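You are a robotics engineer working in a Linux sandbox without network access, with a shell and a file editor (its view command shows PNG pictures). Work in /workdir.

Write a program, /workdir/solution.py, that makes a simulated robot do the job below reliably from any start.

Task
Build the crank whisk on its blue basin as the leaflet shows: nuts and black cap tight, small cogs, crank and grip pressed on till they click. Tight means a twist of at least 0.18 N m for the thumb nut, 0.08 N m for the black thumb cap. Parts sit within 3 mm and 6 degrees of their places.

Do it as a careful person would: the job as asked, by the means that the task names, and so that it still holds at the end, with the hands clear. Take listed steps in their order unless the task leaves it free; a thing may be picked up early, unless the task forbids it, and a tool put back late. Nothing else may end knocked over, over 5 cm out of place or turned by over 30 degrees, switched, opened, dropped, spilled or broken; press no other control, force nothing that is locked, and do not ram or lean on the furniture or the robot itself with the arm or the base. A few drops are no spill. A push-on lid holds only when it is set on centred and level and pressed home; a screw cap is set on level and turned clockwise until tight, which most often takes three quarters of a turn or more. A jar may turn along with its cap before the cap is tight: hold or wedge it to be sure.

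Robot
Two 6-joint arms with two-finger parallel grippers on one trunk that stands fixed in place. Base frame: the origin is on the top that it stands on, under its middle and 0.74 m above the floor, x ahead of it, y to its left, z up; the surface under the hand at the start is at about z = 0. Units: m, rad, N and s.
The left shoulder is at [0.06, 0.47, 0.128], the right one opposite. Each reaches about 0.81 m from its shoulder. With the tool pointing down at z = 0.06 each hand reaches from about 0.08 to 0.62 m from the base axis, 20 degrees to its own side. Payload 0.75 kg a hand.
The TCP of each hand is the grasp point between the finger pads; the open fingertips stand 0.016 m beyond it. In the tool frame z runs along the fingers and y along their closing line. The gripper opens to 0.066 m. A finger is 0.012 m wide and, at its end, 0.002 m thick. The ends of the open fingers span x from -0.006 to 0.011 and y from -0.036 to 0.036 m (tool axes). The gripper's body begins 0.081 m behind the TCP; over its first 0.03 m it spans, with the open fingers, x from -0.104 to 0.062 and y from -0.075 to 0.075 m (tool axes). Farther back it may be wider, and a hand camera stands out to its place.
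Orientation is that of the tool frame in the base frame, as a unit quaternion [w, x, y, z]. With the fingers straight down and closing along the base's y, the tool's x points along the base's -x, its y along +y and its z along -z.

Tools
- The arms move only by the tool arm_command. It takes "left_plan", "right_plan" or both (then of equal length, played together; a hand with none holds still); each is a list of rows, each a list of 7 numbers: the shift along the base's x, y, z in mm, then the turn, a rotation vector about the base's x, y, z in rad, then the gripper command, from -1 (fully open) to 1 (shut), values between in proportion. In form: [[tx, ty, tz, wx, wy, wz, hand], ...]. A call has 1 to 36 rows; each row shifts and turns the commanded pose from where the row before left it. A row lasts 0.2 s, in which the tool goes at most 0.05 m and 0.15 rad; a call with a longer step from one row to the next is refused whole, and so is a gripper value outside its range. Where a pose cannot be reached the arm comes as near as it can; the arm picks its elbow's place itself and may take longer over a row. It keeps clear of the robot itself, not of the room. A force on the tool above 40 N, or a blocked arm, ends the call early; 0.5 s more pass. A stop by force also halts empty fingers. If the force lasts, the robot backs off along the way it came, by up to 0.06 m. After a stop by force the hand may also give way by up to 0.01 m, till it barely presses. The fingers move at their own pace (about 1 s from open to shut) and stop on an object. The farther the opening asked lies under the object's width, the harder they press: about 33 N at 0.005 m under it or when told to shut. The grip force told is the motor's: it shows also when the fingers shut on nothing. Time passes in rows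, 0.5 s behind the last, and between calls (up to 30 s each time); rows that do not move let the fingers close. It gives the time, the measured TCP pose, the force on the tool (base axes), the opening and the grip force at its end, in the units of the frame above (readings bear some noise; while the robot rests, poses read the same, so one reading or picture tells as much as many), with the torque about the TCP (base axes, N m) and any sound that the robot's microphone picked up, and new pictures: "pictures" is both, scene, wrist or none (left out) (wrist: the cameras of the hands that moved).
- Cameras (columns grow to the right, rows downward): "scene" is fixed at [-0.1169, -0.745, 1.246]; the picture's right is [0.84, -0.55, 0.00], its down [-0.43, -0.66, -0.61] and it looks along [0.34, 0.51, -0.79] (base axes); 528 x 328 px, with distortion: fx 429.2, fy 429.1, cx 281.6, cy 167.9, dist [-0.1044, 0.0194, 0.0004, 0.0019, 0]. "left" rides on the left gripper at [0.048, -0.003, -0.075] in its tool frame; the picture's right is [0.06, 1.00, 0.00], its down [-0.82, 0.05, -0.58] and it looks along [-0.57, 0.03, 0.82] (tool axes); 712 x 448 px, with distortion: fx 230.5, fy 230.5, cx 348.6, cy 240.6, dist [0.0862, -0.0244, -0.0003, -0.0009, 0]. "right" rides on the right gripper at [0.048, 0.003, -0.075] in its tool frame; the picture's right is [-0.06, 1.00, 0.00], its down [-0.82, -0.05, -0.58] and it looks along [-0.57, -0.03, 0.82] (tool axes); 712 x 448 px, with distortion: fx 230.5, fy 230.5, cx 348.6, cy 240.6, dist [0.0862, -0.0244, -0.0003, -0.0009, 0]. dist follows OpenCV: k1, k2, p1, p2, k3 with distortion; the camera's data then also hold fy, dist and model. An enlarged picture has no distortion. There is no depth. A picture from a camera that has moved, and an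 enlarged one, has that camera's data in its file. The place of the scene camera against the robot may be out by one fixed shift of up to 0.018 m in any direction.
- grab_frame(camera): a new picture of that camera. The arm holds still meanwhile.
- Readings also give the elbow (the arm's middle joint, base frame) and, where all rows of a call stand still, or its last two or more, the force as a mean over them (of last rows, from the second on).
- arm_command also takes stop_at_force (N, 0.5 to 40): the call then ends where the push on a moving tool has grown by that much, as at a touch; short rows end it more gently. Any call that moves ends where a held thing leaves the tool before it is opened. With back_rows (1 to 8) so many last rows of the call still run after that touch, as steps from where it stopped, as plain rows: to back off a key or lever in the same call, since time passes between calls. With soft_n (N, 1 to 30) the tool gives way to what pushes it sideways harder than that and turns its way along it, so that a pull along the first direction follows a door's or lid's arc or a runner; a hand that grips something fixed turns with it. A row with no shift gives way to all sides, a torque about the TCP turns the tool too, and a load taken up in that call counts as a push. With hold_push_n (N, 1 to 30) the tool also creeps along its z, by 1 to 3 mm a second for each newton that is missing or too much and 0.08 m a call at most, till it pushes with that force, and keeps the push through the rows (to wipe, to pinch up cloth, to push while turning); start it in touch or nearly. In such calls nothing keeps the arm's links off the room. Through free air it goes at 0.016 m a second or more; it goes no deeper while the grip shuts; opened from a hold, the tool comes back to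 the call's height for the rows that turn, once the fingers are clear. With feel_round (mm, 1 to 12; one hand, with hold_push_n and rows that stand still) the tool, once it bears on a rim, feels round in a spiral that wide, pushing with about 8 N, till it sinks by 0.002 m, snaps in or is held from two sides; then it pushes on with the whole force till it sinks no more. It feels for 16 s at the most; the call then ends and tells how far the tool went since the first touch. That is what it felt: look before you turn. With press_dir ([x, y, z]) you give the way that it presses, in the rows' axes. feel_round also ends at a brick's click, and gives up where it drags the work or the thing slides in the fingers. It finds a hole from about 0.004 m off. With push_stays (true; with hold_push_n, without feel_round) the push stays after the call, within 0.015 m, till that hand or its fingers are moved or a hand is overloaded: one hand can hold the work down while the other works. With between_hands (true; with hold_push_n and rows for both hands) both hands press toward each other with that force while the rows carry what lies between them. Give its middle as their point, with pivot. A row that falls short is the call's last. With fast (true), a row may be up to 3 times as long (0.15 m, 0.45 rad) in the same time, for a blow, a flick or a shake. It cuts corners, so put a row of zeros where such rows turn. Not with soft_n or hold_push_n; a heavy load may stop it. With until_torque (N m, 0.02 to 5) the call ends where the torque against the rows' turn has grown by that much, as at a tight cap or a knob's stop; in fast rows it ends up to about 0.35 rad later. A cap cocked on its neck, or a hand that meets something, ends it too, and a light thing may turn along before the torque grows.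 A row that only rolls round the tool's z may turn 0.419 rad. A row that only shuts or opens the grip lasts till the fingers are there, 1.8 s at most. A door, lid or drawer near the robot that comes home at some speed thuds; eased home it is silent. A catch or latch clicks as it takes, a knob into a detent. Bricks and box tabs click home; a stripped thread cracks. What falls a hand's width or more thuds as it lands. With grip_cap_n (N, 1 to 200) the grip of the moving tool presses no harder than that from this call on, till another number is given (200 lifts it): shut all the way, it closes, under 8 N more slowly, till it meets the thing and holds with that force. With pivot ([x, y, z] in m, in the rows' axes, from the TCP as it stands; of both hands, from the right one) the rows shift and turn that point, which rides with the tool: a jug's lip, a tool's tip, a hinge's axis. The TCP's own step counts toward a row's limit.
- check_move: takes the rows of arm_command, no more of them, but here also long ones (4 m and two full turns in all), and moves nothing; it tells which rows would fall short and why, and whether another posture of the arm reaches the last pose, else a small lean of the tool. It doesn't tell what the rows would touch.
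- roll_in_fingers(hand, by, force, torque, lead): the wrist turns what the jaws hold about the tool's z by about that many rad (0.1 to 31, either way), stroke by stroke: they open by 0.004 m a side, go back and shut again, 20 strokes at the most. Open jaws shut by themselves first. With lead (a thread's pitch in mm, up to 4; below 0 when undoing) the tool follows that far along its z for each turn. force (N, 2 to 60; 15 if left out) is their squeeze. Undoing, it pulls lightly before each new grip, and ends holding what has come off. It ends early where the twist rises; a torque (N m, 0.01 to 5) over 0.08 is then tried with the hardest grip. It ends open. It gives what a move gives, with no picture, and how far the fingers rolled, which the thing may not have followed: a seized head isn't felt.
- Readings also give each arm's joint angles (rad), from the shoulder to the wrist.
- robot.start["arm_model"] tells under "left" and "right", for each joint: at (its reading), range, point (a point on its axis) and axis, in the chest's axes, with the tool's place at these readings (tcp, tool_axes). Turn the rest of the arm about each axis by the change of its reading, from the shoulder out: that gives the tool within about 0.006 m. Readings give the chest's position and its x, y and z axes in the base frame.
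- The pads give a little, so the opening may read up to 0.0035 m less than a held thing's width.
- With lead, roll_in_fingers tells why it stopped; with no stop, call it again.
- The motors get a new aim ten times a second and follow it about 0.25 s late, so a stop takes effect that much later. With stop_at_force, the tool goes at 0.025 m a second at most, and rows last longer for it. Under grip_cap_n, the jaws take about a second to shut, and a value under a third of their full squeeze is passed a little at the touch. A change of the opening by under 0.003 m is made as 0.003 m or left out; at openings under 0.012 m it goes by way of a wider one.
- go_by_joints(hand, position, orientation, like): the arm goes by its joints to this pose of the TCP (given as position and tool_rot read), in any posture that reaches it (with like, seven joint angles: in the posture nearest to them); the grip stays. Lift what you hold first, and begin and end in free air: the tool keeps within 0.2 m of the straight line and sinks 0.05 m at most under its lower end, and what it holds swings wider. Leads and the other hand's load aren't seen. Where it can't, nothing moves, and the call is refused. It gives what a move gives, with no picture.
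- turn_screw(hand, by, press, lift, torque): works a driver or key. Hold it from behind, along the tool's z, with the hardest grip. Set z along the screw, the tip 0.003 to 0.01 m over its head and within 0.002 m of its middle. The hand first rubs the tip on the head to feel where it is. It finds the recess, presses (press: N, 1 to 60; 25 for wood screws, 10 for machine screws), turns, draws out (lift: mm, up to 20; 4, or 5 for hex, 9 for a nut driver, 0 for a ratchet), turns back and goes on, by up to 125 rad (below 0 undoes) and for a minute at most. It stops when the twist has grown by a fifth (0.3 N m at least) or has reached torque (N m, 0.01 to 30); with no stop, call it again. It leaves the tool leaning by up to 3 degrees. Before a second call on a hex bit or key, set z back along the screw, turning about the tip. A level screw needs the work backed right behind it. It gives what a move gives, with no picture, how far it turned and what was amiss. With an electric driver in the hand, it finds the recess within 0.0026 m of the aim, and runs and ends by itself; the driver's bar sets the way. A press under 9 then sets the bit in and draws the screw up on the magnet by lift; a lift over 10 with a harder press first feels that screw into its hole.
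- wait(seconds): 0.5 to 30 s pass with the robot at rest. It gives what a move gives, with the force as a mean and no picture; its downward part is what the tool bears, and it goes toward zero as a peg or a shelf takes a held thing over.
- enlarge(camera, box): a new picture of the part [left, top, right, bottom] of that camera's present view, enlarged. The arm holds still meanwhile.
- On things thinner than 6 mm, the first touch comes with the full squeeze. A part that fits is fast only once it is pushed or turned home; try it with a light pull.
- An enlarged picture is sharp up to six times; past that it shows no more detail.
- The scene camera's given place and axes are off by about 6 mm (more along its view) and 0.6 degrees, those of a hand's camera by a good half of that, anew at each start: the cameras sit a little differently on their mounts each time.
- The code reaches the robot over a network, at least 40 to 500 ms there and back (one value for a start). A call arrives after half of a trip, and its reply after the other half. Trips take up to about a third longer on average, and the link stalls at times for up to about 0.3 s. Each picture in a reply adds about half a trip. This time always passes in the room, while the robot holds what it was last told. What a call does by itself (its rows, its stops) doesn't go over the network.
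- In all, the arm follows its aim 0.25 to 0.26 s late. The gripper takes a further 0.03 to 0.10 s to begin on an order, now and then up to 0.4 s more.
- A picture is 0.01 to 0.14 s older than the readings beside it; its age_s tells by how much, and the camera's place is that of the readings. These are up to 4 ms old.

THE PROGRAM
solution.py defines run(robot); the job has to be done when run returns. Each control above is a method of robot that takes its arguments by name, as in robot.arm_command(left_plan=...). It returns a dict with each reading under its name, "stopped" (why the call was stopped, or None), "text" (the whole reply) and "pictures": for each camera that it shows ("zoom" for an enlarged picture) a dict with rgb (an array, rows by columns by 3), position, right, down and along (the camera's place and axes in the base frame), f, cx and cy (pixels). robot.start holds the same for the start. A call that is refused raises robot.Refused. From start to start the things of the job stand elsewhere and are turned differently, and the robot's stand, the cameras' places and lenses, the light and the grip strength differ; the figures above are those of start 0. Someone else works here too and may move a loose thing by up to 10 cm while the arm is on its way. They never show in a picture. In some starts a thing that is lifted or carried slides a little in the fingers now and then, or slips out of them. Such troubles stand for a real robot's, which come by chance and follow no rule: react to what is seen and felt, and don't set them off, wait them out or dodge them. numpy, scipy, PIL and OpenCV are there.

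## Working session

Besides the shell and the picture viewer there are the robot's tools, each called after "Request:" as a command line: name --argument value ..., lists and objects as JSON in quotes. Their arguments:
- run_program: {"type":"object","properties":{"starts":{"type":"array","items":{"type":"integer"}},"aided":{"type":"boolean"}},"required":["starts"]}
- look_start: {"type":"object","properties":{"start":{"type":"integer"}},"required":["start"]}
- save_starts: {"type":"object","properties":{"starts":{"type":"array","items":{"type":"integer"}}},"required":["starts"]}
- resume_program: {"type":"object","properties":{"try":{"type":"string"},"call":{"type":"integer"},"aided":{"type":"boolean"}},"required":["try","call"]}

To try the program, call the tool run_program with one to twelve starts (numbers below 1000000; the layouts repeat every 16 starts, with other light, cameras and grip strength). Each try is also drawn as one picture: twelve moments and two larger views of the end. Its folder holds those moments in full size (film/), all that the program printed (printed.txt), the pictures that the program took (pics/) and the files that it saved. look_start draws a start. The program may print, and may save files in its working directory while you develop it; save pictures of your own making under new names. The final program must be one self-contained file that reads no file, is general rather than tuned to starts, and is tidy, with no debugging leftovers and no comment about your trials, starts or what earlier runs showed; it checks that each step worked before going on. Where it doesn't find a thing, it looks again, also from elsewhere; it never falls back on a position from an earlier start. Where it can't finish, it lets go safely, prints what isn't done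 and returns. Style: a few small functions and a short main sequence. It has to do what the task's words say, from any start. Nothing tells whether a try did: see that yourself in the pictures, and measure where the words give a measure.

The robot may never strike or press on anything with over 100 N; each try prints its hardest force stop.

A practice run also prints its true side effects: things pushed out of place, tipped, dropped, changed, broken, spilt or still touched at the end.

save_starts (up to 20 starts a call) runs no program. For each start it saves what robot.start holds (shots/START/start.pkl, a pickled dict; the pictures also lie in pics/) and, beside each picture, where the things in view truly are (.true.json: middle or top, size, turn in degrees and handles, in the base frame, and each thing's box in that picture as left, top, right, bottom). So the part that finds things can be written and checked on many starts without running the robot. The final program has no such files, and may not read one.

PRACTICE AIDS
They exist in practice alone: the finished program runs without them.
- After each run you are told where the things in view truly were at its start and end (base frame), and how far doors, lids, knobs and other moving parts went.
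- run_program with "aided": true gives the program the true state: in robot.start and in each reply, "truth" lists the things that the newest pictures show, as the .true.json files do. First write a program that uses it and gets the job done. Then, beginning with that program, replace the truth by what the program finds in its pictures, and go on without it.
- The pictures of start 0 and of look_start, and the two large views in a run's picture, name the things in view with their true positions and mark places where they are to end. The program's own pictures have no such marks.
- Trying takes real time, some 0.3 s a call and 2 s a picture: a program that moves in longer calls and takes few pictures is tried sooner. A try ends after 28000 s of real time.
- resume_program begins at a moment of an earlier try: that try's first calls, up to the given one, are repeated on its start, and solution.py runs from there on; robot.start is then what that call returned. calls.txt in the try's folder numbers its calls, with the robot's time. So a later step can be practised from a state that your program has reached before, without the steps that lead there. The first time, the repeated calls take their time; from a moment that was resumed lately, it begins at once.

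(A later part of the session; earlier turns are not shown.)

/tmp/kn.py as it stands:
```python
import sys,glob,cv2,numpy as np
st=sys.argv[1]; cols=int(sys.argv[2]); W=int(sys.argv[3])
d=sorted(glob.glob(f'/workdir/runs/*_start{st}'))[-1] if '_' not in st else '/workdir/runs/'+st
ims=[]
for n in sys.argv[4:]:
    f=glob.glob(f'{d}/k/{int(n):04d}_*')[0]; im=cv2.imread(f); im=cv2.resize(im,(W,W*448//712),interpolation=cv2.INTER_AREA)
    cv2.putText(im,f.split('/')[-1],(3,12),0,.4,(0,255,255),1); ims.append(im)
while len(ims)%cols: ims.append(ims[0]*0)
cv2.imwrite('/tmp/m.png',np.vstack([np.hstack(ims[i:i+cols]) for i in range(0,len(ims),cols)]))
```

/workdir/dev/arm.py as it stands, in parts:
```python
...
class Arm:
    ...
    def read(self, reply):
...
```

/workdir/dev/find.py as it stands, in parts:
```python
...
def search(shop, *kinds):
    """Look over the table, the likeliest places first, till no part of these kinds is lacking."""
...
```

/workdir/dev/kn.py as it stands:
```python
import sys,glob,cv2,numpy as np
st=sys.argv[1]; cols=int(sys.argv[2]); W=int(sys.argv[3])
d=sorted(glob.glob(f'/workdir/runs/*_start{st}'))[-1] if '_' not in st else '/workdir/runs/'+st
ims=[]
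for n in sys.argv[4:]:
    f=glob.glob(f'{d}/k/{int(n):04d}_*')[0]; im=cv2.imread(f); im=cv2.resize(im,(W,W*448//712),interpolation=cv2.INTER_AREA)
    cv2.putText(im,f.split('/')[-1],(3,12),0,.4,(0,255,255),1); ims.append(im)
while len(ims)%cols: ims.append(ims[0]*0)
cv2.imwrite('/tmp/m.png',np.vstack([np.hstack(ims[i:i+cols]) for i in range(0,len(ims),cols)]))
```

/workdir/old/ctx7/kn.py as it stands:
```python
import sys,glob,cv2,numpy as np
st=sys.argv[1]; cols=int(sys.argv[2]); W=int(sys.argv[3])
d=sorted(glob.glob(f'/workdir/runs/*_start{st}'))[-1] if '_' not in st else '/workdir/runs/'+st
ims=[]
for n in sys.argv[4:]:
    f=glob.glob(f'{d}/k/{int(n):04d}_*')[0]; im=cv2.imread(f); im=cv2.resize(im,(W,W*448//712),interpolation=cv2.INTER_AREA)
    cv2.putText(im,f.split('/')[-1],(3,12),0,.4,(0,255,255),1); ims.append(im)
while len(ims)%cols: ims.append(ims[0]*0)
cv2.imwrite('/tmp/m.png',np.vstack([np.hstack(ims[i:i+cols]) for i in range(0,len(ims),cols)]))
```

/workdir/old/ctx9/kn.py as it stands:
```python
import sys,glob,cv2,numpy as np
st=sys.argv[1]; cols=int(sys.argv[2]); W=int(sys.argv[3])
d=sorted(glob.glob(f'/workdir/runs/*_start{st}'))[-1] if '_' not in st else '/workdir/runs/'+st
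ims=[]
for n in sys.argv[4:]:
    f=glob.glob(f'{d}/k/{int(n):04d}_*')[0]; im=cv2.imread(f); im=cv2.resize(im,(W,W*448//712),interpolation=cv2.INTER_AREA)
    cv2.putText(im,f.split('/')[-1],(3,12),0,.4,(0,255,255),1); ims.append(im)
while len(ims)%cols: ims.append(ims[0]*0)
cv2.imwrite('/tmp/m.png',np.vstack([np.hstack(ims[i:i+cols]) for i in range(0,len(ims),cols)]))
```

```bash
cd /workdir && cat > /tmp/b1.py <<'E'
import glob,re,numpy as np
for f in sorted(glob.glob('runs/0[34][0-9]_start*/log.txt')):
    if int(f[5:8])<32: continue
    txt=open(f).read()
    m=re.search(r'INSTALL bridge(.*?)(INSTALL thumb|$)',txt,re.S)
    if not m: continue
    out=[];cur=[]
    for l in m[1].split('\n'):
        if l.startswith('  lower'):
            c=int(l.split()[1]); v=np.array(re.search(r'\[(.*?)\]',l)[1].split(),float); cur.append((c,v[2]))
        elif ('see bridge' in l or 'FAILED' in l) and cur:
            cs=[(c,h) for c,h in cur if c and h<13]
            out.append(('ok' if cur[-1][1]<3 else 'NO')+(f'({max(c for c,h in cs)}@{min(h for c,h in cs):.0f})' if cs else '')); cur=[]
        if 'FAILED' in l: out.append('|')
    print(f[5:17].replace('_start','/').strip('/l'),' '.join(out),end='; ')
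E
python /tmp/b1.py | fold -w 200; echo; awk '/INSTALL bridge/,/INSTALL thumb/' runs/040_start211/log.txt | grep -E "see (whisk|bridge|beater)|FAILED" | cut -c1-150 | tail -22
```

```text
032/48 ok(6@8); 032/58 ok; 032/60 NO(8@9) NO(7@10) ok; 034/49 ok; 034/50 ok; 034/51 ok; 034/52 ok(2@11); 034/53 ok; 034/54 ok; 035/71 ok; 035/72 ok; 035/73 NO(8@10) ok; 035/75 NO(8@8) ok; 035/77 ok; 0
35/78 ok; 037/81 ok; 037/82 ok; 037/88 ok(6@9); 037/89 ok(2@10); 037/94 NO(7@10) NO(8@8) ok; 037/95 ok; 038/102 ok(2@9); 038/106 NO(8@9) ok; 038/108 ok; 038/88 ok(2@9); 038/89 | | | | | | | |; 038/95 
NO(7@10) ok(2@7); 038/96 ok; 038/99 ok(4@10); 040/202 ok; 040/208 ok; 040/209 ok(6@6); 040/210 ok(2@10); 040/211 NO(8@9) NO(8@9) NO(8@9) | ok(7@7); 040/212 ok; 040/213 NO(8@7) NO(8@6) NO(8@6) | ok; 04
0/214 NO(7@10) NO(7@10) NO(8@9) | ok; 040/215 ok; 040/221 NO(7@9) ok; 
  see whisk 0.59 at [ 0.52 -0.1  -0.3 ] moved [-0.01  0.95 -0.31  0.04 -0.34  0.04] | err [ 0.16 -0.15 -0.4 ] tilt 0.3/0 yaw -90.0
  see bridge 0.75 at [ -0.97  -0.79 143.87] moved [ 0.1   0.11 -0.09  0.09 -0.2  -0.01] | err [-0.01 -0.92  0.87] tilt 0.2/0 yaw -90.0
  see whisk 0.48 at [ 0.94 -0.93 -0.36] moved [ 1.06 -0.74 -0.05 -0.12 -0.23  0.04] | err [ 0.69 -0.8  -0.46] tilt 0.3/0 yaw -90.0
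  see bridge 0.76 at [ -0.18  -1.61 138.32] moved [ 0.31  0.26  0.65  0.46 -0.53 -0.02] | err [-0.15 -0.17  0.32] tilt 0.9/1 yaw -90.0
  see bridge 0.76 at [ -0.3   -0.82 140.65] moved [ 0.04 -0.    0.04 -0.02 -0.12 -0.  ] | err [-0.29 -0.06  0.65] tilt 0.4/0 yaw -90.0
  see whisk 0.53 at [ 0.79 -0.59  0.31] moved [ 0.29  0.11  0.67 -0.1  -0.27  0.31] | err [ 0.51 -0.49  0.21] tilt 0.3/0 yaw -90.0
  see bridge 0.75 at [ -0.94   0.78 137.23] moved [-0.31 -0.08  0.34 -0.14  0.38 -0.73] | err [-0.47 -0.45  1.23] tilt 0.8/1 yaw -90.0
  see bridge 0.75 at [  0.05  -0.71 145.88] moved [-0.04 -0.02  0.04  0.    0.04 -0.01] | err [ 0.21 -0.69  0.88] tilt 0.2/0 yaw -90.0
  see whisk 0.52 at [ 1.13 -0.33  0.65] moved [ 0.85  0.08  0.35 -0.06 -0.22  0.05] | err [ 0.89 -0.27  0.55] tilt 0.2/0 yaw -90.0
  see bridge 0.76 at [ -0.01  -0.59 138.14] moved [-0.21  0.21  0.72  0.27  0.11 -1.23] | err [-0.13 -0.11  1.14] tilt 0.8/1 yaw -91.0
FAILED install Failed('the bridge does not go on') 771.9 call 515 
  see whisk 0.73 at [-0.64  0.59 -0.11] moved [-1.35  0.82 -0.76  0.06  0.07 -1.24] | err [-0.56  0.53 -0.21] tilt 0.1/0 yaw -91.0
  see bridge 0.83 at [-36.35 154.6   12.76] moved [ 0.97 -0.7   0.53 -0.21  0.07 -0.04] | err [0.77 0.64 0.76] tilt 0.2/0 yaw 179.0
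  see bridge 0.84 at [-36.29 154.34  12.73] moved [ 0.06 -0.25 -0.03  0.08 -0.07  0.02] | err [0.79 0.34 0.73] tilt 0.1/0 yaw 179.0
  see bridge 0.8 at [-39.36 155.06  39.22] moved [-1.16  0.03 -1.05  0.49  0.06 -0.14] | err [ 0.93 -0.31  0.22] tilt 0.7/0 yaw 179.0
  see bridge 0.81 at [  1.37  -0.36 155.15] moved [ 2.4  -0.15 -0.24 -0.24 -3.17 -0.26] | err [0.48 0.55 1.1 ] tilt 2.9/3 yaw -91.0
  see whisk 0.72 at [-0.44  0.49 -0.35] moved [ 0.06  0.01 -0.24 -0.02  0.18 -0.01] | err [-0.25  0.51 -0.45] tilt 0.2/0 yaw -91.0
  see bridge 0.81 at [ -0.66  -0.76 144.83] moved [-0.02 -0.    0.01 -0.01  0.03 -0.02] | err [0.45 0.31 0.83] tilt 0.2/0 yaw -91.0
  see whisk 0.72 at [-0.74  0.14 -0.26] moved [-0.64 -0.39  0.09 -0.06  0.32  0.  ] | err [-0.4   0.2  -0.36] tilt 0.3/0 yaw -91.0
  see bridge 0.77 at [  1.32  -1.24 107.69] moved [ 0.17 -0.94  1.13 -1.36 -0.4  -1.06] | err [0.53 0.92 0.69] tilt 0.4/0 yaw -91.0
  see whisk 0.59 at [ 0.33 -1.27 -0.41] moved [ 0.47 -1.52 -0.15 -0.05  0.52 -0.32] | err [ 0.89 -0.22 -0.51] tilt 0.5/0 yaw -91.0
  see bridge 0.8 at [  1.07  -1.03 107.42] moved [-0.26  0.16  0.33 -0.14  0.13 -0.03] | err [0.15 1.06 0.42] tilt 0.2/0 yaw -91.0
```

```bash
cd /workdir && cat > /tmp/g2.py <<'E'
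import glob,re,numpy as np,collections
np.set_printoptions(precision=1,suppress=True,linewidth=200)
def vec(s): return np.array(s.split(),float)
R=collections.defaultdict(list)
for f in sorted(glob.glob('runs/0[34][0-9]_start*/log.txt')):
    if int(f[5:8])<34: continue
    L=open(f).read().split('\n'); w=g=on=None; kind=None; last=None
    for l in L:
        if 'see whisk' in l and 'err [' in l: w=vec(re.search(r'err \[(.*?)\]',l)[1])
        elif '  see ' in l:
            kind=' '.join(l.split()[1:3]) if l.split()[1] in('thumb','small','drive') else l.split()[1]
            if 'err [' in l: g=vec(re.search(r'err \[(.*?)\]',l)[1])
        if l.startswith('  seated'): last=(f[5:17],vec(re.search(r'\[(.*?)\]',l)[1]),g-w,kind)
        if l.startswith('== CK done') and last: R[last[3]].append(last[:3]); last=None
for k,v in R.items():
    off=np.array([x[1] for x in v]); err=np.array([x[2] for x in v]); ok=np.abs(err).max(1)<6
    print(k,len(v),'off mean',off.mean(0),'sd',off.std(0),'max',np.abs(off).max(0),'| err',err[ok].mean(0),err[ok].std(0))
for n,o,e in R['housing']: print(n.ljust(13),o,'true',o[:3]-e) if abs(o[1])>1 or o[2]>1.3 or abs(o[3])>.7 else 0
E
python /tmp/g2.py
```

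```text
beater 72 off mean [ 0.   0.4  1.2  0.  -0.  -0. ] sd [0.3 0.4 0.4 0.1 0.1 0. ] max [1.  1.1 2.7 0.2 0.3 0.1] | err [-0.1  0.1  1.3] [0.4 0.5 0.4]
bridge 35 off mean [-0.2  0.1  0.4  0.   0.1  0. ] sd [0.2 0.3 0.4 0.2 0.1 0.1] max [0.6 0.9 2.5 0.3 0.3 0.1] | err [-0.2  0.2  1. ] [0.6 0.8 0.4]
thumb nut 69 off mean [-0.2  0.2 -0.1 -0.  -0.   0. ] sd [0.8 0.6 0.4 0.2 0.4 0. ] max [1.4 1.4 1.  1.1 3.4 0. ] | err [0.  0.1 0.2] [0.7 0.6 0.4]
small cog 68 off mean [ 0.   0.1  1.   0.  -0.1  0. ] sd [0.5 0.4 0.8 0.1 0.1 0. ] max [1.3 0.9 3.1 0.3 0.3 0. ] | err [ 0.  -0.1  0.8] [0.6 0.5 0.5]
drive cog 33 off mean [ 0.  -0.2  0.5  0.  -0.   0. ] sd [0.3 0.4 0.4 0.1 0.1 0. ] max [0.9 1.2 1.7 0.2 0.2 0. ] | err [-0.4 -0.2  1.1] [0.4 0.7 0.4]
housing 31 off mean [ 0.  -0.2  0.6  0.2  0.2 -0.1] sd [0.6 0.7 0.6 0.5 1.  0.3] max [2.  2.2 2.8 2.4 5.3 1.5] | err [-0.2 -0.3  0.9] [0.4 0.7 0.4]
crank 31 off mean [ 0.  -0.   2.6 -0.1 -0.2 -0. ] sd [0.6 0.8 1.1 0.5 0.3 0.7] max [1.6 1.6 5.3 2.6 1.1 3.2] | err [-0.2  0.3  2.8] [0.7 0.7 0.9]
grip 31 off mean [-0.  -1.3  1.7  0.6  0.3 -0.7] sd [0.2 0.9 0.8 0.7 0.5 1.5] max [0.6 3.1 3.  2.  1.5 4. ] | err [-0.2 -0.   1.3] [0.6 0.7 0.8]
thumb cap 29 off mean [ 0.2 -0.   0.2  0.2  0.   0. ] sd [1.  0.8 0.5 0.3 0.4 0. ] max [2.6 2.  1.1 0.7 0.7 0. ] | err [0.2 0.1 0.1] [0.9 0.6 0.5]
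guard 52 off mean [ 0.   0.4  0.7 -0.   0.1  0.1] sd [0.9 0.8 1.1 0.3 0.7 0.5] max [2.1 2.4 3.4 1.2 2.2 1.5] | err [-0.2  0.1 -0.1] [0.7 0.9 0.8]
035_start71/  [ 0.6  1.   2.3  2.4 -0.2 -0.3] true [1.1 1.4 2.5]
035_start72/  [ 0.1  1.1 -0.1 -0.1  0.7 -0. ] true [-0.3  2.8 -0.5]
040_start211  [-0.4 -2.2  0.3  0.1  0.1 -0.3] true [ 0.2 -1.9 -0.5]
040_start221  [ 0.6  0.8  2.8  1.6 -0.2 -0.5] true [1.2 1.3 1.5]
```

```bash
cd /workdir && f() { echo "=== $1 $2"; grep -v -E "\[k|relax" runs/040_start$1/log.txt | grep -B$3 -A${4:-0} -m1 "FAILED.*$2" | sed -E 's/  +/ /g' | cut -c1-175; }; f 209 "not well" 7 6; f 215 "not well" 6 0; f 215 "has slipped" 8 5; f 215 "not in its place" 20 12
```

```text
=== 209 not well
 route small cog 4.199 direct 4.199 left take 3.728 put 0.472 left 0.0 G [-0.26 0. -0.97] 19 to [ -0.27 34.65 117.44] [0. 0. 1.]
 route small cog 2.208 direct 2.208 left take 1.737 put 0.472 left 0.0 G [-0.26 0. -0.97] 19 to [ -0.27 34.65 117.44] [0. 0. 1.]
 travel left [-156.98 13.5 78.3 ] spare 0.537 top 169.834
 see small cog 0.8 at [-144.63 20.71 12.52] moved [-1.58 0.12 0.84 -0.01 0.29 -0.45] | err [0.4 0.75 0.52] tilt 0.3/0 yaw -44.0
 see small cog 0.77 at [-144.75 20.7 12.23] moved [-0.12 -0.02 -0.29 -0.06 -0.03 -0.32] | err [0.28 0.75 0.23] tilt 0.3/0 yaw -44.0
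 aim 1 1.072 above -1.372
 width 24.4 29.1 held0 [-1.71 -0.71 27.09]
FAILED install Failed('the small cog is not well in the hand') 1096.8 call 714 
 travel left [-73.57 52.18 309.84] spare 5.0 top 309.841
 see whisk 0.72 at [-1.24 -0.4 -0.12] moved [-0.11 -1.07 0.43 -0.1 -0.08 -0.13] | err [ 0.68 -0.3 -0.22] tilt 0.1/0 yaw -91.0
 route small cog 4.505 direct 4.505 left take 4.129 put 0.376 left 0.0 G [-0.13 0. -0.99] 19 to [ -0.45 33.77 117.88] [0. 0. 1.]
 route small cog 2.568 direct 2.568 left take 2.044 put 0.524 left 0.0 G [-0.13 0. -0.99] 19 to [ -0.45 33.77 117.88] [0. 0. 1.]
 travel left [-152.64 16.73 80.51] spare 5.0 top 308.411
 see small cog 0.76 at [-144.72 19.34 12.51] moved [ 0.02 -1.36 0.28 -0.01 0.01 -2.94] | err [0.31 0.38 0.51] tilt 0.3/0 yaw -47.0
=== 215 not well
 route small cog 6.832 direct 6.832 right take 4.99 put 1.842 left 0.0 G [-0.61 0. -0.79] 19 to [ -5.24 -38.03 118.12] [0. 0. 1.]
 travel right [-182.14 -248.76 72.28] spare 4.207 top 219.417
 see small cog 0.86 at [-171.54 -267.06 8.55] moved [-1.65 0.24 -1.77 -0.75 1.42 1.18] | err [-0.35 -0.04 0.69] tilt 35.5/36 yaw -162.0
 see small cog 0.85 at [-171.78 -267.05 8.74] moved [-0.24 0.01 0.19 -0.75 -0.03 1.15] | err [-0.6 -0.05 0.88] tilt 35.6/36 yaw -162.0
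 aim 1 0.562 above -1.29
 width 24.1 33.7 held0 [-8.08 0.42 24.08]
FAILED install Failed('the small cog is not well in the hand') 1058.7 call 725 
=== 215 has slipped
 route small cog 8.366 direct 8.366 right take 5.454 put 2.912 left 0.0 G [-0.71 0. -0.71] 19 to [ -4.48 -37.46 118.23] [0. 0. 1.]
 travel right [-173.06 -254.86 72.11] spare 5.0 top 315.663
 see small cog 0.83 at [-171.42 -268.41 9.01] moved [ 0.36 -1.36 0.27 -2.76 0.07 4.35] | err [-0.23 0.54 1.15] tilt 35.5/36 yaw -158.0
 see small cog 0.83 at [-171.26 -268.33 8.68] moved [ 0.16 0.09 -0.33 -2.76 -0.12 4.25] | err [-0.08 0.59 0.81] tilt 35.6/36 yaw -158.0
 aim 1 0.234 above 0.082
 width 15.3 33.1 held0 [-10.49 0.33 23.66]
 see small cog 0.28 at [-170.37 -267.37 39.89] moved [ 1.39 1.84 0.48 -0.75 2.27 0.98] | err [90.14 1.52 38.25] tilt 33.3/0 yaw -98.0
 see small cog 0.57 at [-162.95 -267.22 18.71] moved [ 8.46 1.55 -21.1 -1.19 -0.54 1.9 ] | err [97.14 1.61 16.78] tilt 36.2/0 yaw -98.0
FAILED install Failed('the small cog has slipped') 1085.5 call 749 
 travel right [ 32.4 -126.89 291.79] spare 5.0 top 291.795
 see whisk 0.82 at [-1.83 -3.59 -0.02] moved [-0.42 0.02 -0.25 0.03 -0.03 0.04] | err [ 0.15 0.38 -0.12] tilt 0.0/0 yaw -95.0
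 travel right [-189. -275.73 323.36] spare 5.0 top 325.54
SCAN [-196.64 -271.79 0. ] right 1101.9
 spot [-264. -268. 20.] [32. 33.] ('small cog', 0.8, 2.14, 0.2, 0.0, array([-266., -269., 12.]), '| err [-0.16 0.14 1.63] tilt 0.3/0 yaw -98.0')
=== 215 not in its place
 held [-49.5 -0.84 30.94] [-0. 0.02 -1. ] width 30.9
 on [-0.74 -1. 1.29 -0.54 -0.08 -0.16]
 see whisk 0.83 at [-1.11 -3.11 -0.12] moved [ 0.2 0.1 -0.38 -0.04 0.02 -0.03] | err [ 0.91 -0.06 -0.22] tilt 0.0/0 yaw -95.0
 see guard 0.54 at [ -3.18 -3.96 101.93] moved [-1.11 -1.03 1.55 -0.31 -0.41 0.09] | err [0.2 0.1 0.12] tilt 0.5/0 yaw 84.0
 seated [-1.11 -1.03 1.55 -0.31 -0.41 0.09] basin [-1.07 -3.03 -5.39]
== CK set guard call 1350 t 1813.8
CENTRE [-1.22 -1.04]
 handiest right 0.105 38.0 [ 0. 0. -1.]
 travel right [-52.07 0.65 173.52] spare 12.434 top 173.522
 see whisk 0.76 at [-1.59 -3.33 -0.06] moved [-0.52 -0.3 0.06 -0.03 0.07 -0.09] | err [ 0.49 -0.3 -0.16] tilt 0.1/0 yaw -95.0
 see guard 0.66 at [ -3.24 -4.1 101.48] moved [ 0.42 0.12 -0.09 -0.04 -0.56 -0.09] | err [ 0.13 0.15 -0.45] tilt 0.6/0 yaw 84.0
 see whisk 0.81 at [-1.73 -3.26 0.48] moved [-0.28 0.01 0.54 -0.02 0.1 0.03] | err [ 0.38 -0.23 0.38] tilt 0.1/0 yaw -95.0
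 see guard 0.58 at [ -3.04 -4.13 101.98] moved [ 0.29 -0.09 -0.05 -0.14 0.43 0.21] | err [ 0.41 -0.07 0.43] tilt 0.2/0 yaw 84.0
 aim 1 0.691 above 0.275
 see whisk 0.83 at [-1.51 -2.92 0.47] moved [ 0.03 0.29 -0.01 -0.04 0.02 0. ] | err [0.51 0.12 0.37] tilt 0.0/0 yaw -95.0
 see guard 0.58 at [ -2.87 -4.24 101.32] moved [ 0.1 -0.47 -0.65 0.17 0.24 0.51] | err [0.59 0.3 0.01] tilt 0.1/0 yaw 85.0
 aim 8 1.569 above -0.503
 see whisk 0.81 at [-1.84 -3.14 -0.92] moved [-0.37 -0.29 -1.39 -0.04 0.03 0.02] | err [ 0.2 -0.09 -1.02] tilt 0.1/0 yaw -95.0
 see guard 0.58 at [ -3.26 -1.83 102.63] moved [-0.08 2.62 2.7 -0.23 -0.93 -0.77] | err [0.06 0.47 0.43] tilt 0.9/0 yaw 84.0
 seated [-0.49 1.13 3.05 -0.24 -0.82 -0.13] basin [-1.78 -3.06 -5.44]
FAILED install Failed('the guard is not in its place') 1839.5 call 1380 
 travel right [-60.73 -24.35 317.28] spare 8.294 top 317.284
 see whisk 0.84 at [-1.73 -3.33 0.41] moved [ 0.05 -0.27 1.33 -0.04 0.13 -0.01] | err [ 0.41 -0.29 0.31] tilt 0.1/0 yaw -95.0
 travel right [ -74.62 -415.57 319.68] spare 5.0 top 342.196
 travel left [-137.31 44.21 287.55] spare 5.0 top 326.07
 see whisk 0.65 at [-1.41 -3.33 -0.64] moved [ 0.08 -0.07 -1.05 -0.2 0.15 -0.11] | err [ 0.75 -0.12 -0.74] tilt 0.3/0 yaw -95.0
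 see guard 0.61 at [ -3.27 -1.99 101.76] moved [-0.67 -0.27 -1.14 -0.29 0.16 -0.22] | err [ 0.11 0.69 -0.32] tilt 0.9/0 yaw 84.0
 seated [-1.16 0.86 1.91 -0.54 -0.67 -0.35] basin [-1.12 -2.95 -5.56]
== CK set guard call 1398 t 1866.1
CENTRE [-1.28 1.32]
 handiest right 0.296 38.0 [-0.26 0. -0.97]
 travel left [-74.35 518.02 320.02] spare 5.0 top 320.018
 travel right [-65.38 4.53 171.99] spare 5.0 top 328.166
```

```bash
cd /workdir && f() { echo "=== $1 $2"; grep -v -E "\[k|relax" runs/040_start$1/log.txt | grep -B$3 -A${4:-0} -m1 "FAILED.*$2" | sed -E 's/  +/ /g' | cut -c1-175; }; f 208 "not go on" 200 0 | awk '/INSTALL guard/{c=0;s=""} {s=s"\n"$0} END{print s}' | grep -v "aim " | awk '!/lower/ || (++n%4==0)' | head -50; f 211 "slipped out" 5 12; f 211 "cap is not where" 4 0; f 215 "cap is not where" 4 0;  f 221 "nut is not where" 4 0
```

```text
INSTALL guard [ 1. 0. 88.5]
 route guard 18.304 direct 18.304 left take 2.225 put 16.079 left 0.0 G [-0. -0.26 -0.97] 11.0 to [ 4.72 -0.21 100.07] [0. 0. 1.]
 route guard 35.01 direct 1028.052 right take 0.137 put 0.416 left 34.457 G [ 0. 0. -1.] 11.0 to [-313.75 -140. 0. ] [0. 0. 1.]
 travel right [ -74.53 -467.92 320.95] spare 5.0 top 335.96
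 travel left [-149.84 -114.86 82.09] spare 5.0 top 366.899
 see guard 0.72 at [-200.15 -130.24 13.39] moved [-2.22 -0.14 3.76 -1.36 1.1 -0.4 ] | err [-0.81 0.9 0.24] tilt 0.3/0 yaw -83.0
 see guard 0.71 at [-200.27 -130.18 13.83] moved [-0.12 0.05 0.44 -0.01 0.15 -0.21] | err [-0.88 0.76 0.54] tilt 0.1/0 yaw -83.0
 width 10.9 33.2 held0 [ 8.61 -51.47 31.3 ]
 see guard 0.75 at [-199.2 -130.65 38.91] moved [-0.11 -0.07 0.01 -0.01 0.03 0.11] | err [-0.81 0.03 0.74] tilt 0.4/0 yaw -84.0
 held [ 8.55 -51.58 31.3 ] [-0.24 0.02 -0.97] width 10.9
 travel left [ 75.64 -0.73 246.26] spare 1.46 top 257.692
 travel left [ 75.64 -0.73 246.26] spare 10.641 top 245.778
 see guard 0.42 at [ 0.93 23.21 217.73] moved [-1.5 -3.2 2.84 -1.66 3.18 0.06] | err [-0.76 -0.24 3.88] tilt 3.4/15 yaw -90.0
 held [ 4.73 -52.99 29.32] [-0.21 0.08 -0.97] width 10.9
 see whisk 0.73 at [ 2.9 -0.98 -0.89] moved [-0.82 -0.77 -0.46 -0.03 -0.13 -0.02] | err [-0.23 -0.96 -0.99] tilt 0.1/0 yaw -90.0
 see guard 0.67 at [ 4.21 2.03 115.18] moved [-0.05 2.38 1.24 -2.2 0.01 -0.04] | err [-1.18 1.31 5.32] tilt 2.3/7 yaw -91.0
 held [ 6.79 -52.95 27.6 ] [-0.18 0.08 -0.98] width 10.9
 see whisk 0.74 at [ 3.25 -0.06 -0.25] moved [ 0.59 0.87 0.63 0.03 -0.08 -0. ] | err [ 0.17 -0.09 -0.35] tilt 0.1/0 yaw -90.0
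 lower 0 [-0.08 -0.83 10.35 0.09 0.31 0.13] lead [ -5. -0. 7. 0. -12. -6.]
 lower 1 [-0.25 -1.19 6.64 0.33 0.4 0.21] lead [-4. 9. 4. 5. -1. 0.]
 lower 2 [-0.58 0.1 6.93 0.09 -0.04 -0.16] lead [ 1. 1. -10. 0. -1. 2.]
 lower 4 [ 1.91 -3.21 11.97 -0.9 -0.84 -0.29] lead [ 1. -2. -6. 2. 1. -2.]
 lower 5 [-0.14 -1.75 6.34 0.08 0.19 0.55] lead [ 1. 7. -3. 2. 3. 1.]
 lower 7 [-0.22 -1.13 6.53 -0.46 0.2 -0.37] lead [ 5. -6. -1. 8. -2. -2.]
 see guard 0.74 at [ 4.02 1.33 111.24] moved [ 0.56 1.68 -2.83 1.85 -1.26 -0.51] | err [-1.47 1.48 2.73] tilt 1.9/3 yaw -90.0
 held [ 8.96 -52.6 30.11] [-0.21 0.05 -0.98] width 10.9
 see guard 0.66 at [ 4.41 -1.42 114.67] moved [-0.22 0.08 1.44 0.78 0.65 0.84] | err [-1.67 1.48 3.55] tilt 1.2/2 yaw -89.0
 held [ 8.74 -52.74 28.68] [-0.22 0.06 -0.97] width 10.9
 see whisk 0.74 at [ 3.62 -0.16 0.15] moved [ 0.51 -0.05 0.4 0.05 -0.15 -0.06] | err [-0.54 0.78 0.05] tilt 0.2/0 yaw -90.0
 lower 0 [-0.54 1.84 5.89 0.16 0.01 -0.08] lead [ 3. -15. -14. -1. 5. 3.]
 lower 0 [-0.44 1.57 5.38 0.17 0.33 -0.11] lead [ 1. 7. -5. 4. -1. 1.]
 lower 2 [-0.11 -0.22 4.89 -0.57 0.28 -0.05] lead [-2. -6. -0. 2. -6. 1.]
 lower 4 [ 0.04 -1.24 7.91 -0.02 -0.3 0.04] lead [ -1. -54. 3. 0. -11. -1.]
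 lower 5 [-0.26 -1.16 4.6 0.16 0.01 -0.08] lead [-2. -5. 2. 5. -8. -8.]
 lower 6 [ 4.58 2.89 10.3 0.1 -1.37 0.65] lead [ 4. -11. -7. -3. 1. 7.]
 lower 7 [ 2.99 0.68 9.01 -0.66 -0.67 -0.51] lead [ 1. 4. -4. 6. 2. -7.]
 see guard 0.79 at [ 3.87 -0.7 111.14] moved [ 1.24 0.49 -2.49 2.41 -1.47 -0.37] | err [-0.75 1.23 2.1 ] tilt 2.8/4 yaw -91.0
 held [ 9.8 -51.67 31.07] [-0.26 0.04 -0.96] width 10.9
 see guard 0.69 at [ 5.09 1.59 113.68] moved [-0.55 0.84 0.89 0.03 -0.11 -0.58] | err [-1.2 1.21 2.41] tilt 0.5/2 yaw -90.0
 held [ 10.39 -52.18 29.98] [-0.26 0.04 -0.96] width 10.9
 see whisk 0.74 at [ 3.82 -1.02 -0.14] moved [ 0.5 -0.75 -0.28 0.05 -0.08 -0.04] | err [-0.26 -0.07 -0.24] tilt 0.1/0 yaw -90.0
 lower 0 [ 0.15 0.01 11.42 -0.31 0.11 0.18] lead [ 1. -12. -4. -3. 1. 5.]
 lower 0 [0.19 0.68 4.5 0.44 0.82 0.1 ] lead [-1. -3. 7. -1. -9. 3.]
 lower 2 [-0.52 -0.11 7.41 -0.4 -0.13 0.21] lead [ -4. -12. -2. -6. -5. -7.]
 lower 2 [-0.2 -0.99 3.29 -0.32 0.29 0.31] lead [-6. 6. 2. -1. -5. -7.]
 lower 4 [ 0.52 -0.96 3.17 -0.14 0.26 0.08] lead [ -0. 1. -3. -2. -13. -9.]
 lower 6 [ 0.73 0.61 3.39 -0.49 -0.24 -0.02] lead [ 1. -4. -11. -3. 4. 2.]
 lower 7 [ 0.69 -0.77 3.18 -0.79 0.3 0.3 ] lead [-2. 11. -4. 9. 5. -4.]
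 see guard 0.78 at [ 4.44 -0.9 109.76] moved [ 0.6 0.13 -1.87 0.87 -0.51 -0.39] | err [0.13 0.14 0.59] tilt 0.9/1 yaw -90.0
=== 211 slipped out
 width 25.0 32.7 held0 [ 1.37 0.54 20.25]
 see thumb nut 0.84 at [ 71.63 353.9 43.18] moved [ 0.68 -0.42 0.41 0.84 -0.94 30.17] | err [ 0.55 -0.24 -0.07] tilt 1.2/1 yaw -8.0
 held [ 0.57 0.5 19.84] [ 0. -0.01 -1. ] width 25.0
 travel left [ 3.29 95.09 208.92] spare -0.164 top 208.925
 >> 1142.0 stopped in row 6 (left hand): the held thing left the tool; the commanded pose is now the measured one
FAILED install Failed('the thumb nut has slipped out') 1142.0 call 743 
 travel left [-22.53 65.18 315.86] spare 5.0 top 315.856
 see whisk 0.61 at [ 0.16 -0.76 0.43] moved [-1.17 0.42 0.84 0.27 0.35 0.04] | err [ 0.52 -0.05 0.32] tilt 0.4/0 yaw -91.0
 travel left [-19.6 276.59 311.32] spare 5.0 top 320.168
SCAN [ 68.88 272.91 0. ] left 1160.7
 spot [ 78. 312. 20.] [36. 32.] ('thumb nut', 0.86, 2.17, 0.4, 1.0, array([ 81., 309., 19.]), '| err [ 1.99 -0.31 -0.93] tilt 0.6/0 yaw -4.0')
 route thumb nut 2.038 direct 2.038 left take 1.815 put 0.223 left 0.0 G [ 0. 0. -1.] 28 to [ 2.79 95.7 117.92] [0. 0. 1.]
 route thumb nut 0.911 direct 0.911 left take 0.689 put 0.222 left 0.0 G [ 0. 0. -1.] 28 to [ 2.79 95.7 117.92] [0. 0. 1.]
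 travel left [ 82.94 308.54 72.84] spare 5.0 top 310.194
 see thumb nut 0.85 at [ 80.22 307.83 12.26] moved [-0.86 -0.86 0.95 -0.17 0.44 19.87] | err [ 1.2 -1.17 0.01] tilt 0.2/0 yaw -4.0
 see thumb nut 0.83 at [ 80.09 308.01 12.18] moved [-0.13 0.19 -0.08 0.13 -0.07 -0.05] | err [ 1.06 -1. -0.07] tilt 0.2/0 yaw -4.0
 aim 1 1.304 above -0.537
 width 26.8 32.8 held0 [ 2.73 1.2 20.97]
=== 211 cap is not where
 travel right [ -74.15 -467.37 318.57] spare 5.0 top 335.183
 travel left [-105.61 370.32 65.96] spare 5.0 top 320.129
 see thumb cap 0.01 at [-129.19 387.65 4.17] moved [-1.36 1.19 -5.77 -0.01 0.23 31.57] | err [ 3.81 79.65 -8.53] tilt 0.0/0 yaw -37.0
 see thumb cap 0.01 at [-129.16 387.68 1.55] moved [-1.33 1.22 -8.4 0.06 0.23 2.65] | err [ 3.84 79.67 -11.15] tilt 0.0/0 yaw -37.0
FAILED install Failed('the thumb cap is not where it was') 2387.9 call 1474 
=== 215 cap is not where
 travel right [ -74.62 -415.57 319.68] spare 5.0 top 338.569
 travel left [ 85.3 384.84 65.49] spare 5.0 top 321.43
 see thumb cap 0.02 at [ 67.33 393.79 16.75] moved [ 8.93 13.7 7.35 -0.12 0.34 16.4 ] | err [29.33 76.79 4.05] tilt 0.0/0 yaw -109.0
 see thumb cap 0.02 at [ 66.93 393.86 12.01] moved [ 8.53 13.77 2.6 -0.2 0.32 38.59] | err [28.93 76.86 -0.69] tilt 0.0/0 yaw -109.0
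FAILED install Failed('the thumb cap is not where it was') 1430.9 call 1066 
=== 221 nut is not where
 route thumb nut 0.459 direct 0.459 left take 0.299 put 0.16 left 0.0 G [ 0. 0. -1.] 28 to [ 1.92 96.05 118.15] [0. 0. 1.]
 travel left [-147.38 197.73 73.22] spare 3.832 top 222.828
 see thumb nut 0.05 at [-150.56 212.71 12.75] moved [-3.15 12.69 1.03 0.19 0.14 16.5 ] | err [-29.56 61.7 0.5 ] tilt 0.0/0 yaw 33.0
 see thumb nut 0.06 at [-150.6 212.79 11.5 ] moved [-3.19 12.78 -0.22 0.14 0.14 36.64] | err [-29.6 61.8 -0.75] tilt 0.0/0 yaw 33.0
FAILED install Failed('the thumb nut is not where it was') 445.7 call 379 
```

```bash
cd /workdir && grep -n -A8 -m1 "held \[  8.55" runs/040_start208/log.txt | cut -c1-200; grep -B14 -m1 "INSTALL guard" runs/040_start208/log.txt | cut -c1-150 | grep -E "CRANK|CK|k[0-9]"; n=$(grep -A6 -m1 "held \[  8.55" runs/040_start208/log.txt | grep -o -m1 "k[0-9]*\]" | tr -d 'k]'); echo $n; python dev/kn.py 208 3 520 $((n-1)) $n $((n+1)) $((n+2)) $((n+3)) $((n+4)); for f in runs/0[34][0-9]_start*/log.txt; do awk -v f=$f '/  travel/{t=$0; sub(/ spare.*/,"",t); if(t==p && NR-pn<4) print f, NR, $0; p=t; pn=NR}' $f; done | grep -E "runs/(03[5-9]|04)" | cut -c1-140 | head -20
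```

```text
1126:  held [  8.55 -51.58  31.3 ] [-0.24  0.02 -0.97] width 10.9
1127-  travel left [ 75.64  -0.73 246.26] spare 1.46 top 257.692
1128-  travel left [ 75.64  -0.73 246.26] spare 10.641 top 245.778
1129-  see guard 0.42 at [  0.93  23.21 217.73] moved [-1.5  -3.2   2.84 -1.66  3.18  0.06] | err [-0.76 -0.24  3.88] tilt 3.4/15 yaw -90.0
1130-   [k276]
1131-  held [  4.73 -52.99  29.32] [-0.21  0.08 -0.97] width 10.9
1132-  see whisk 0.73 at [ 2.9  -0.98 -0.89] moved [-0.82 -0.77 -0.46 -0.03 -0.13 -0.02] | err [-0.23 -0.96 -0.99] tilt 0.1/0 yaw -90.0
1133-   [k277]
1134-  see guard 0.67 at [  4.21   2.03 115.18] moved [-0.05  2.38  1.24 -2.2   0.01 -0.04] | err [-1.18  1.31  5.32] tilt 2.3/7 yaw -91.0
   [k268]
   [k269]
   [k270]
   [k271]
   [k272]
CRANK off 0.629 right
276
runs/040_start208/log.txt 1128   travel left [ 75.64  -0.73 246.26] spare 10.641 top 245.778
```

View /tmp/m.png

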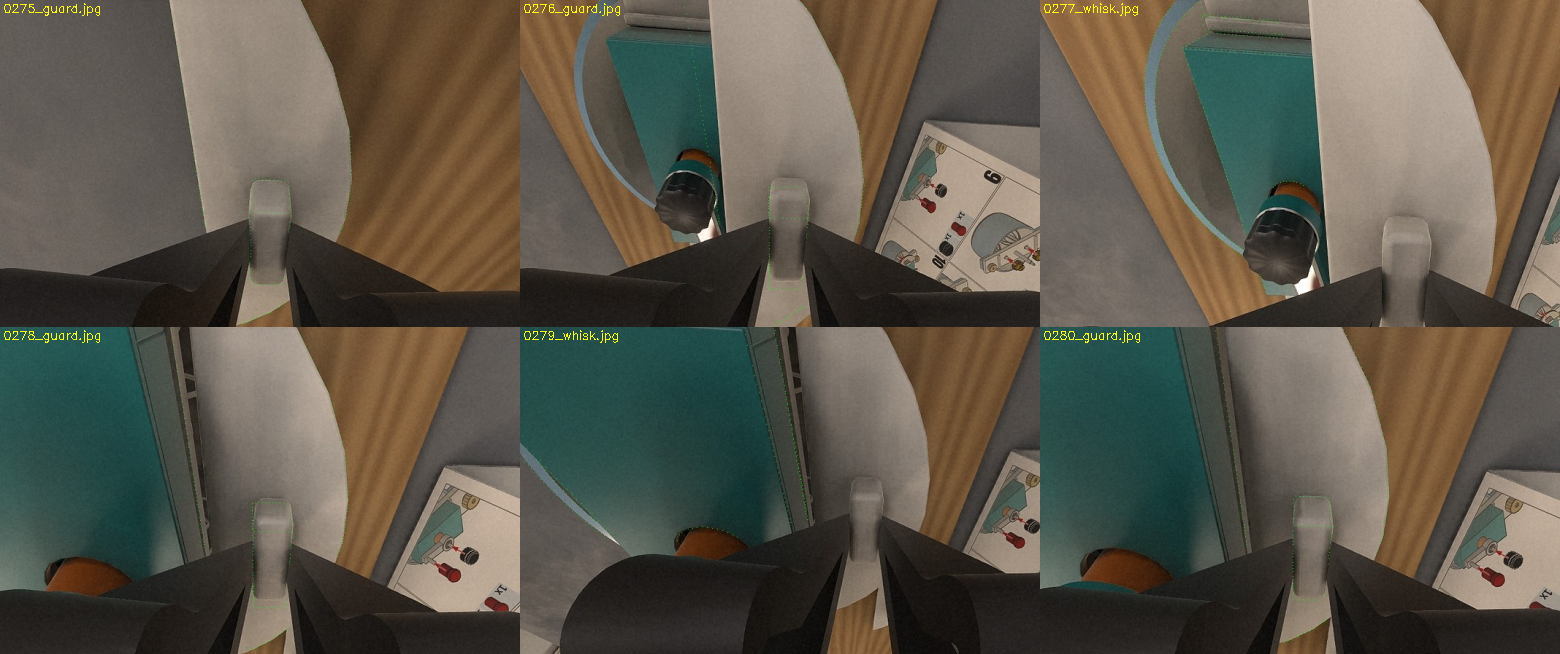

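```bash
cd /workdir; wc -l dev/*.py; grep -n "FRAME\|def centre\|def install\|def set_on\|def press" dev/*.py | cut -c1-200
```

```text
   326 dev/act.py
    52 dev/aided.py
   198 dev/arm.py
    19 dev/armfit.py
     9 dev/build.py
    48 dev/bundle.py
   271 dev/core.py
    88 dev/dbg.py
    23 dev/ds.py
     4 dev/ed.py
   162 dev/find.py
    30 dev/geo.py
    18 dev/kin.py
    11 dev/kk.py
     9 dev/kn.py
    50 dev/lib.py
    87 dev/main.py
    14 dev/mont.py
   138 dev/move.py
   141 dev/parts.py
    96 dev/plan.py
    77 dev/see.py
    56 dev/shapes.py
    21 dev/sol_aided.py
    26 dev/sol_dev.py
    28 dev/sol_keepout.py
    33 dev/sol_survey.py
    15 dev/stats.py
    37 dev/sv.py
    39 dev/vis.py
   108 dev/work.py
  2234 total
dev/act.py:122:def set_on(shop, arm, seat):
dev/act.py:212:def press(shop, part):
dev/act.py:229:def centre(shop, part):
dev/main.py:14:def install(shop, kind, seat):
dev/parts.py:127:FRAME = [BASIN, BRIDGE, HOUSING]
dev/work.py:68:    frame, was = [p for p in shop.fitted() if p.kind in FRAME], raised(shop.basin.T, -BOARD_TOP)
```

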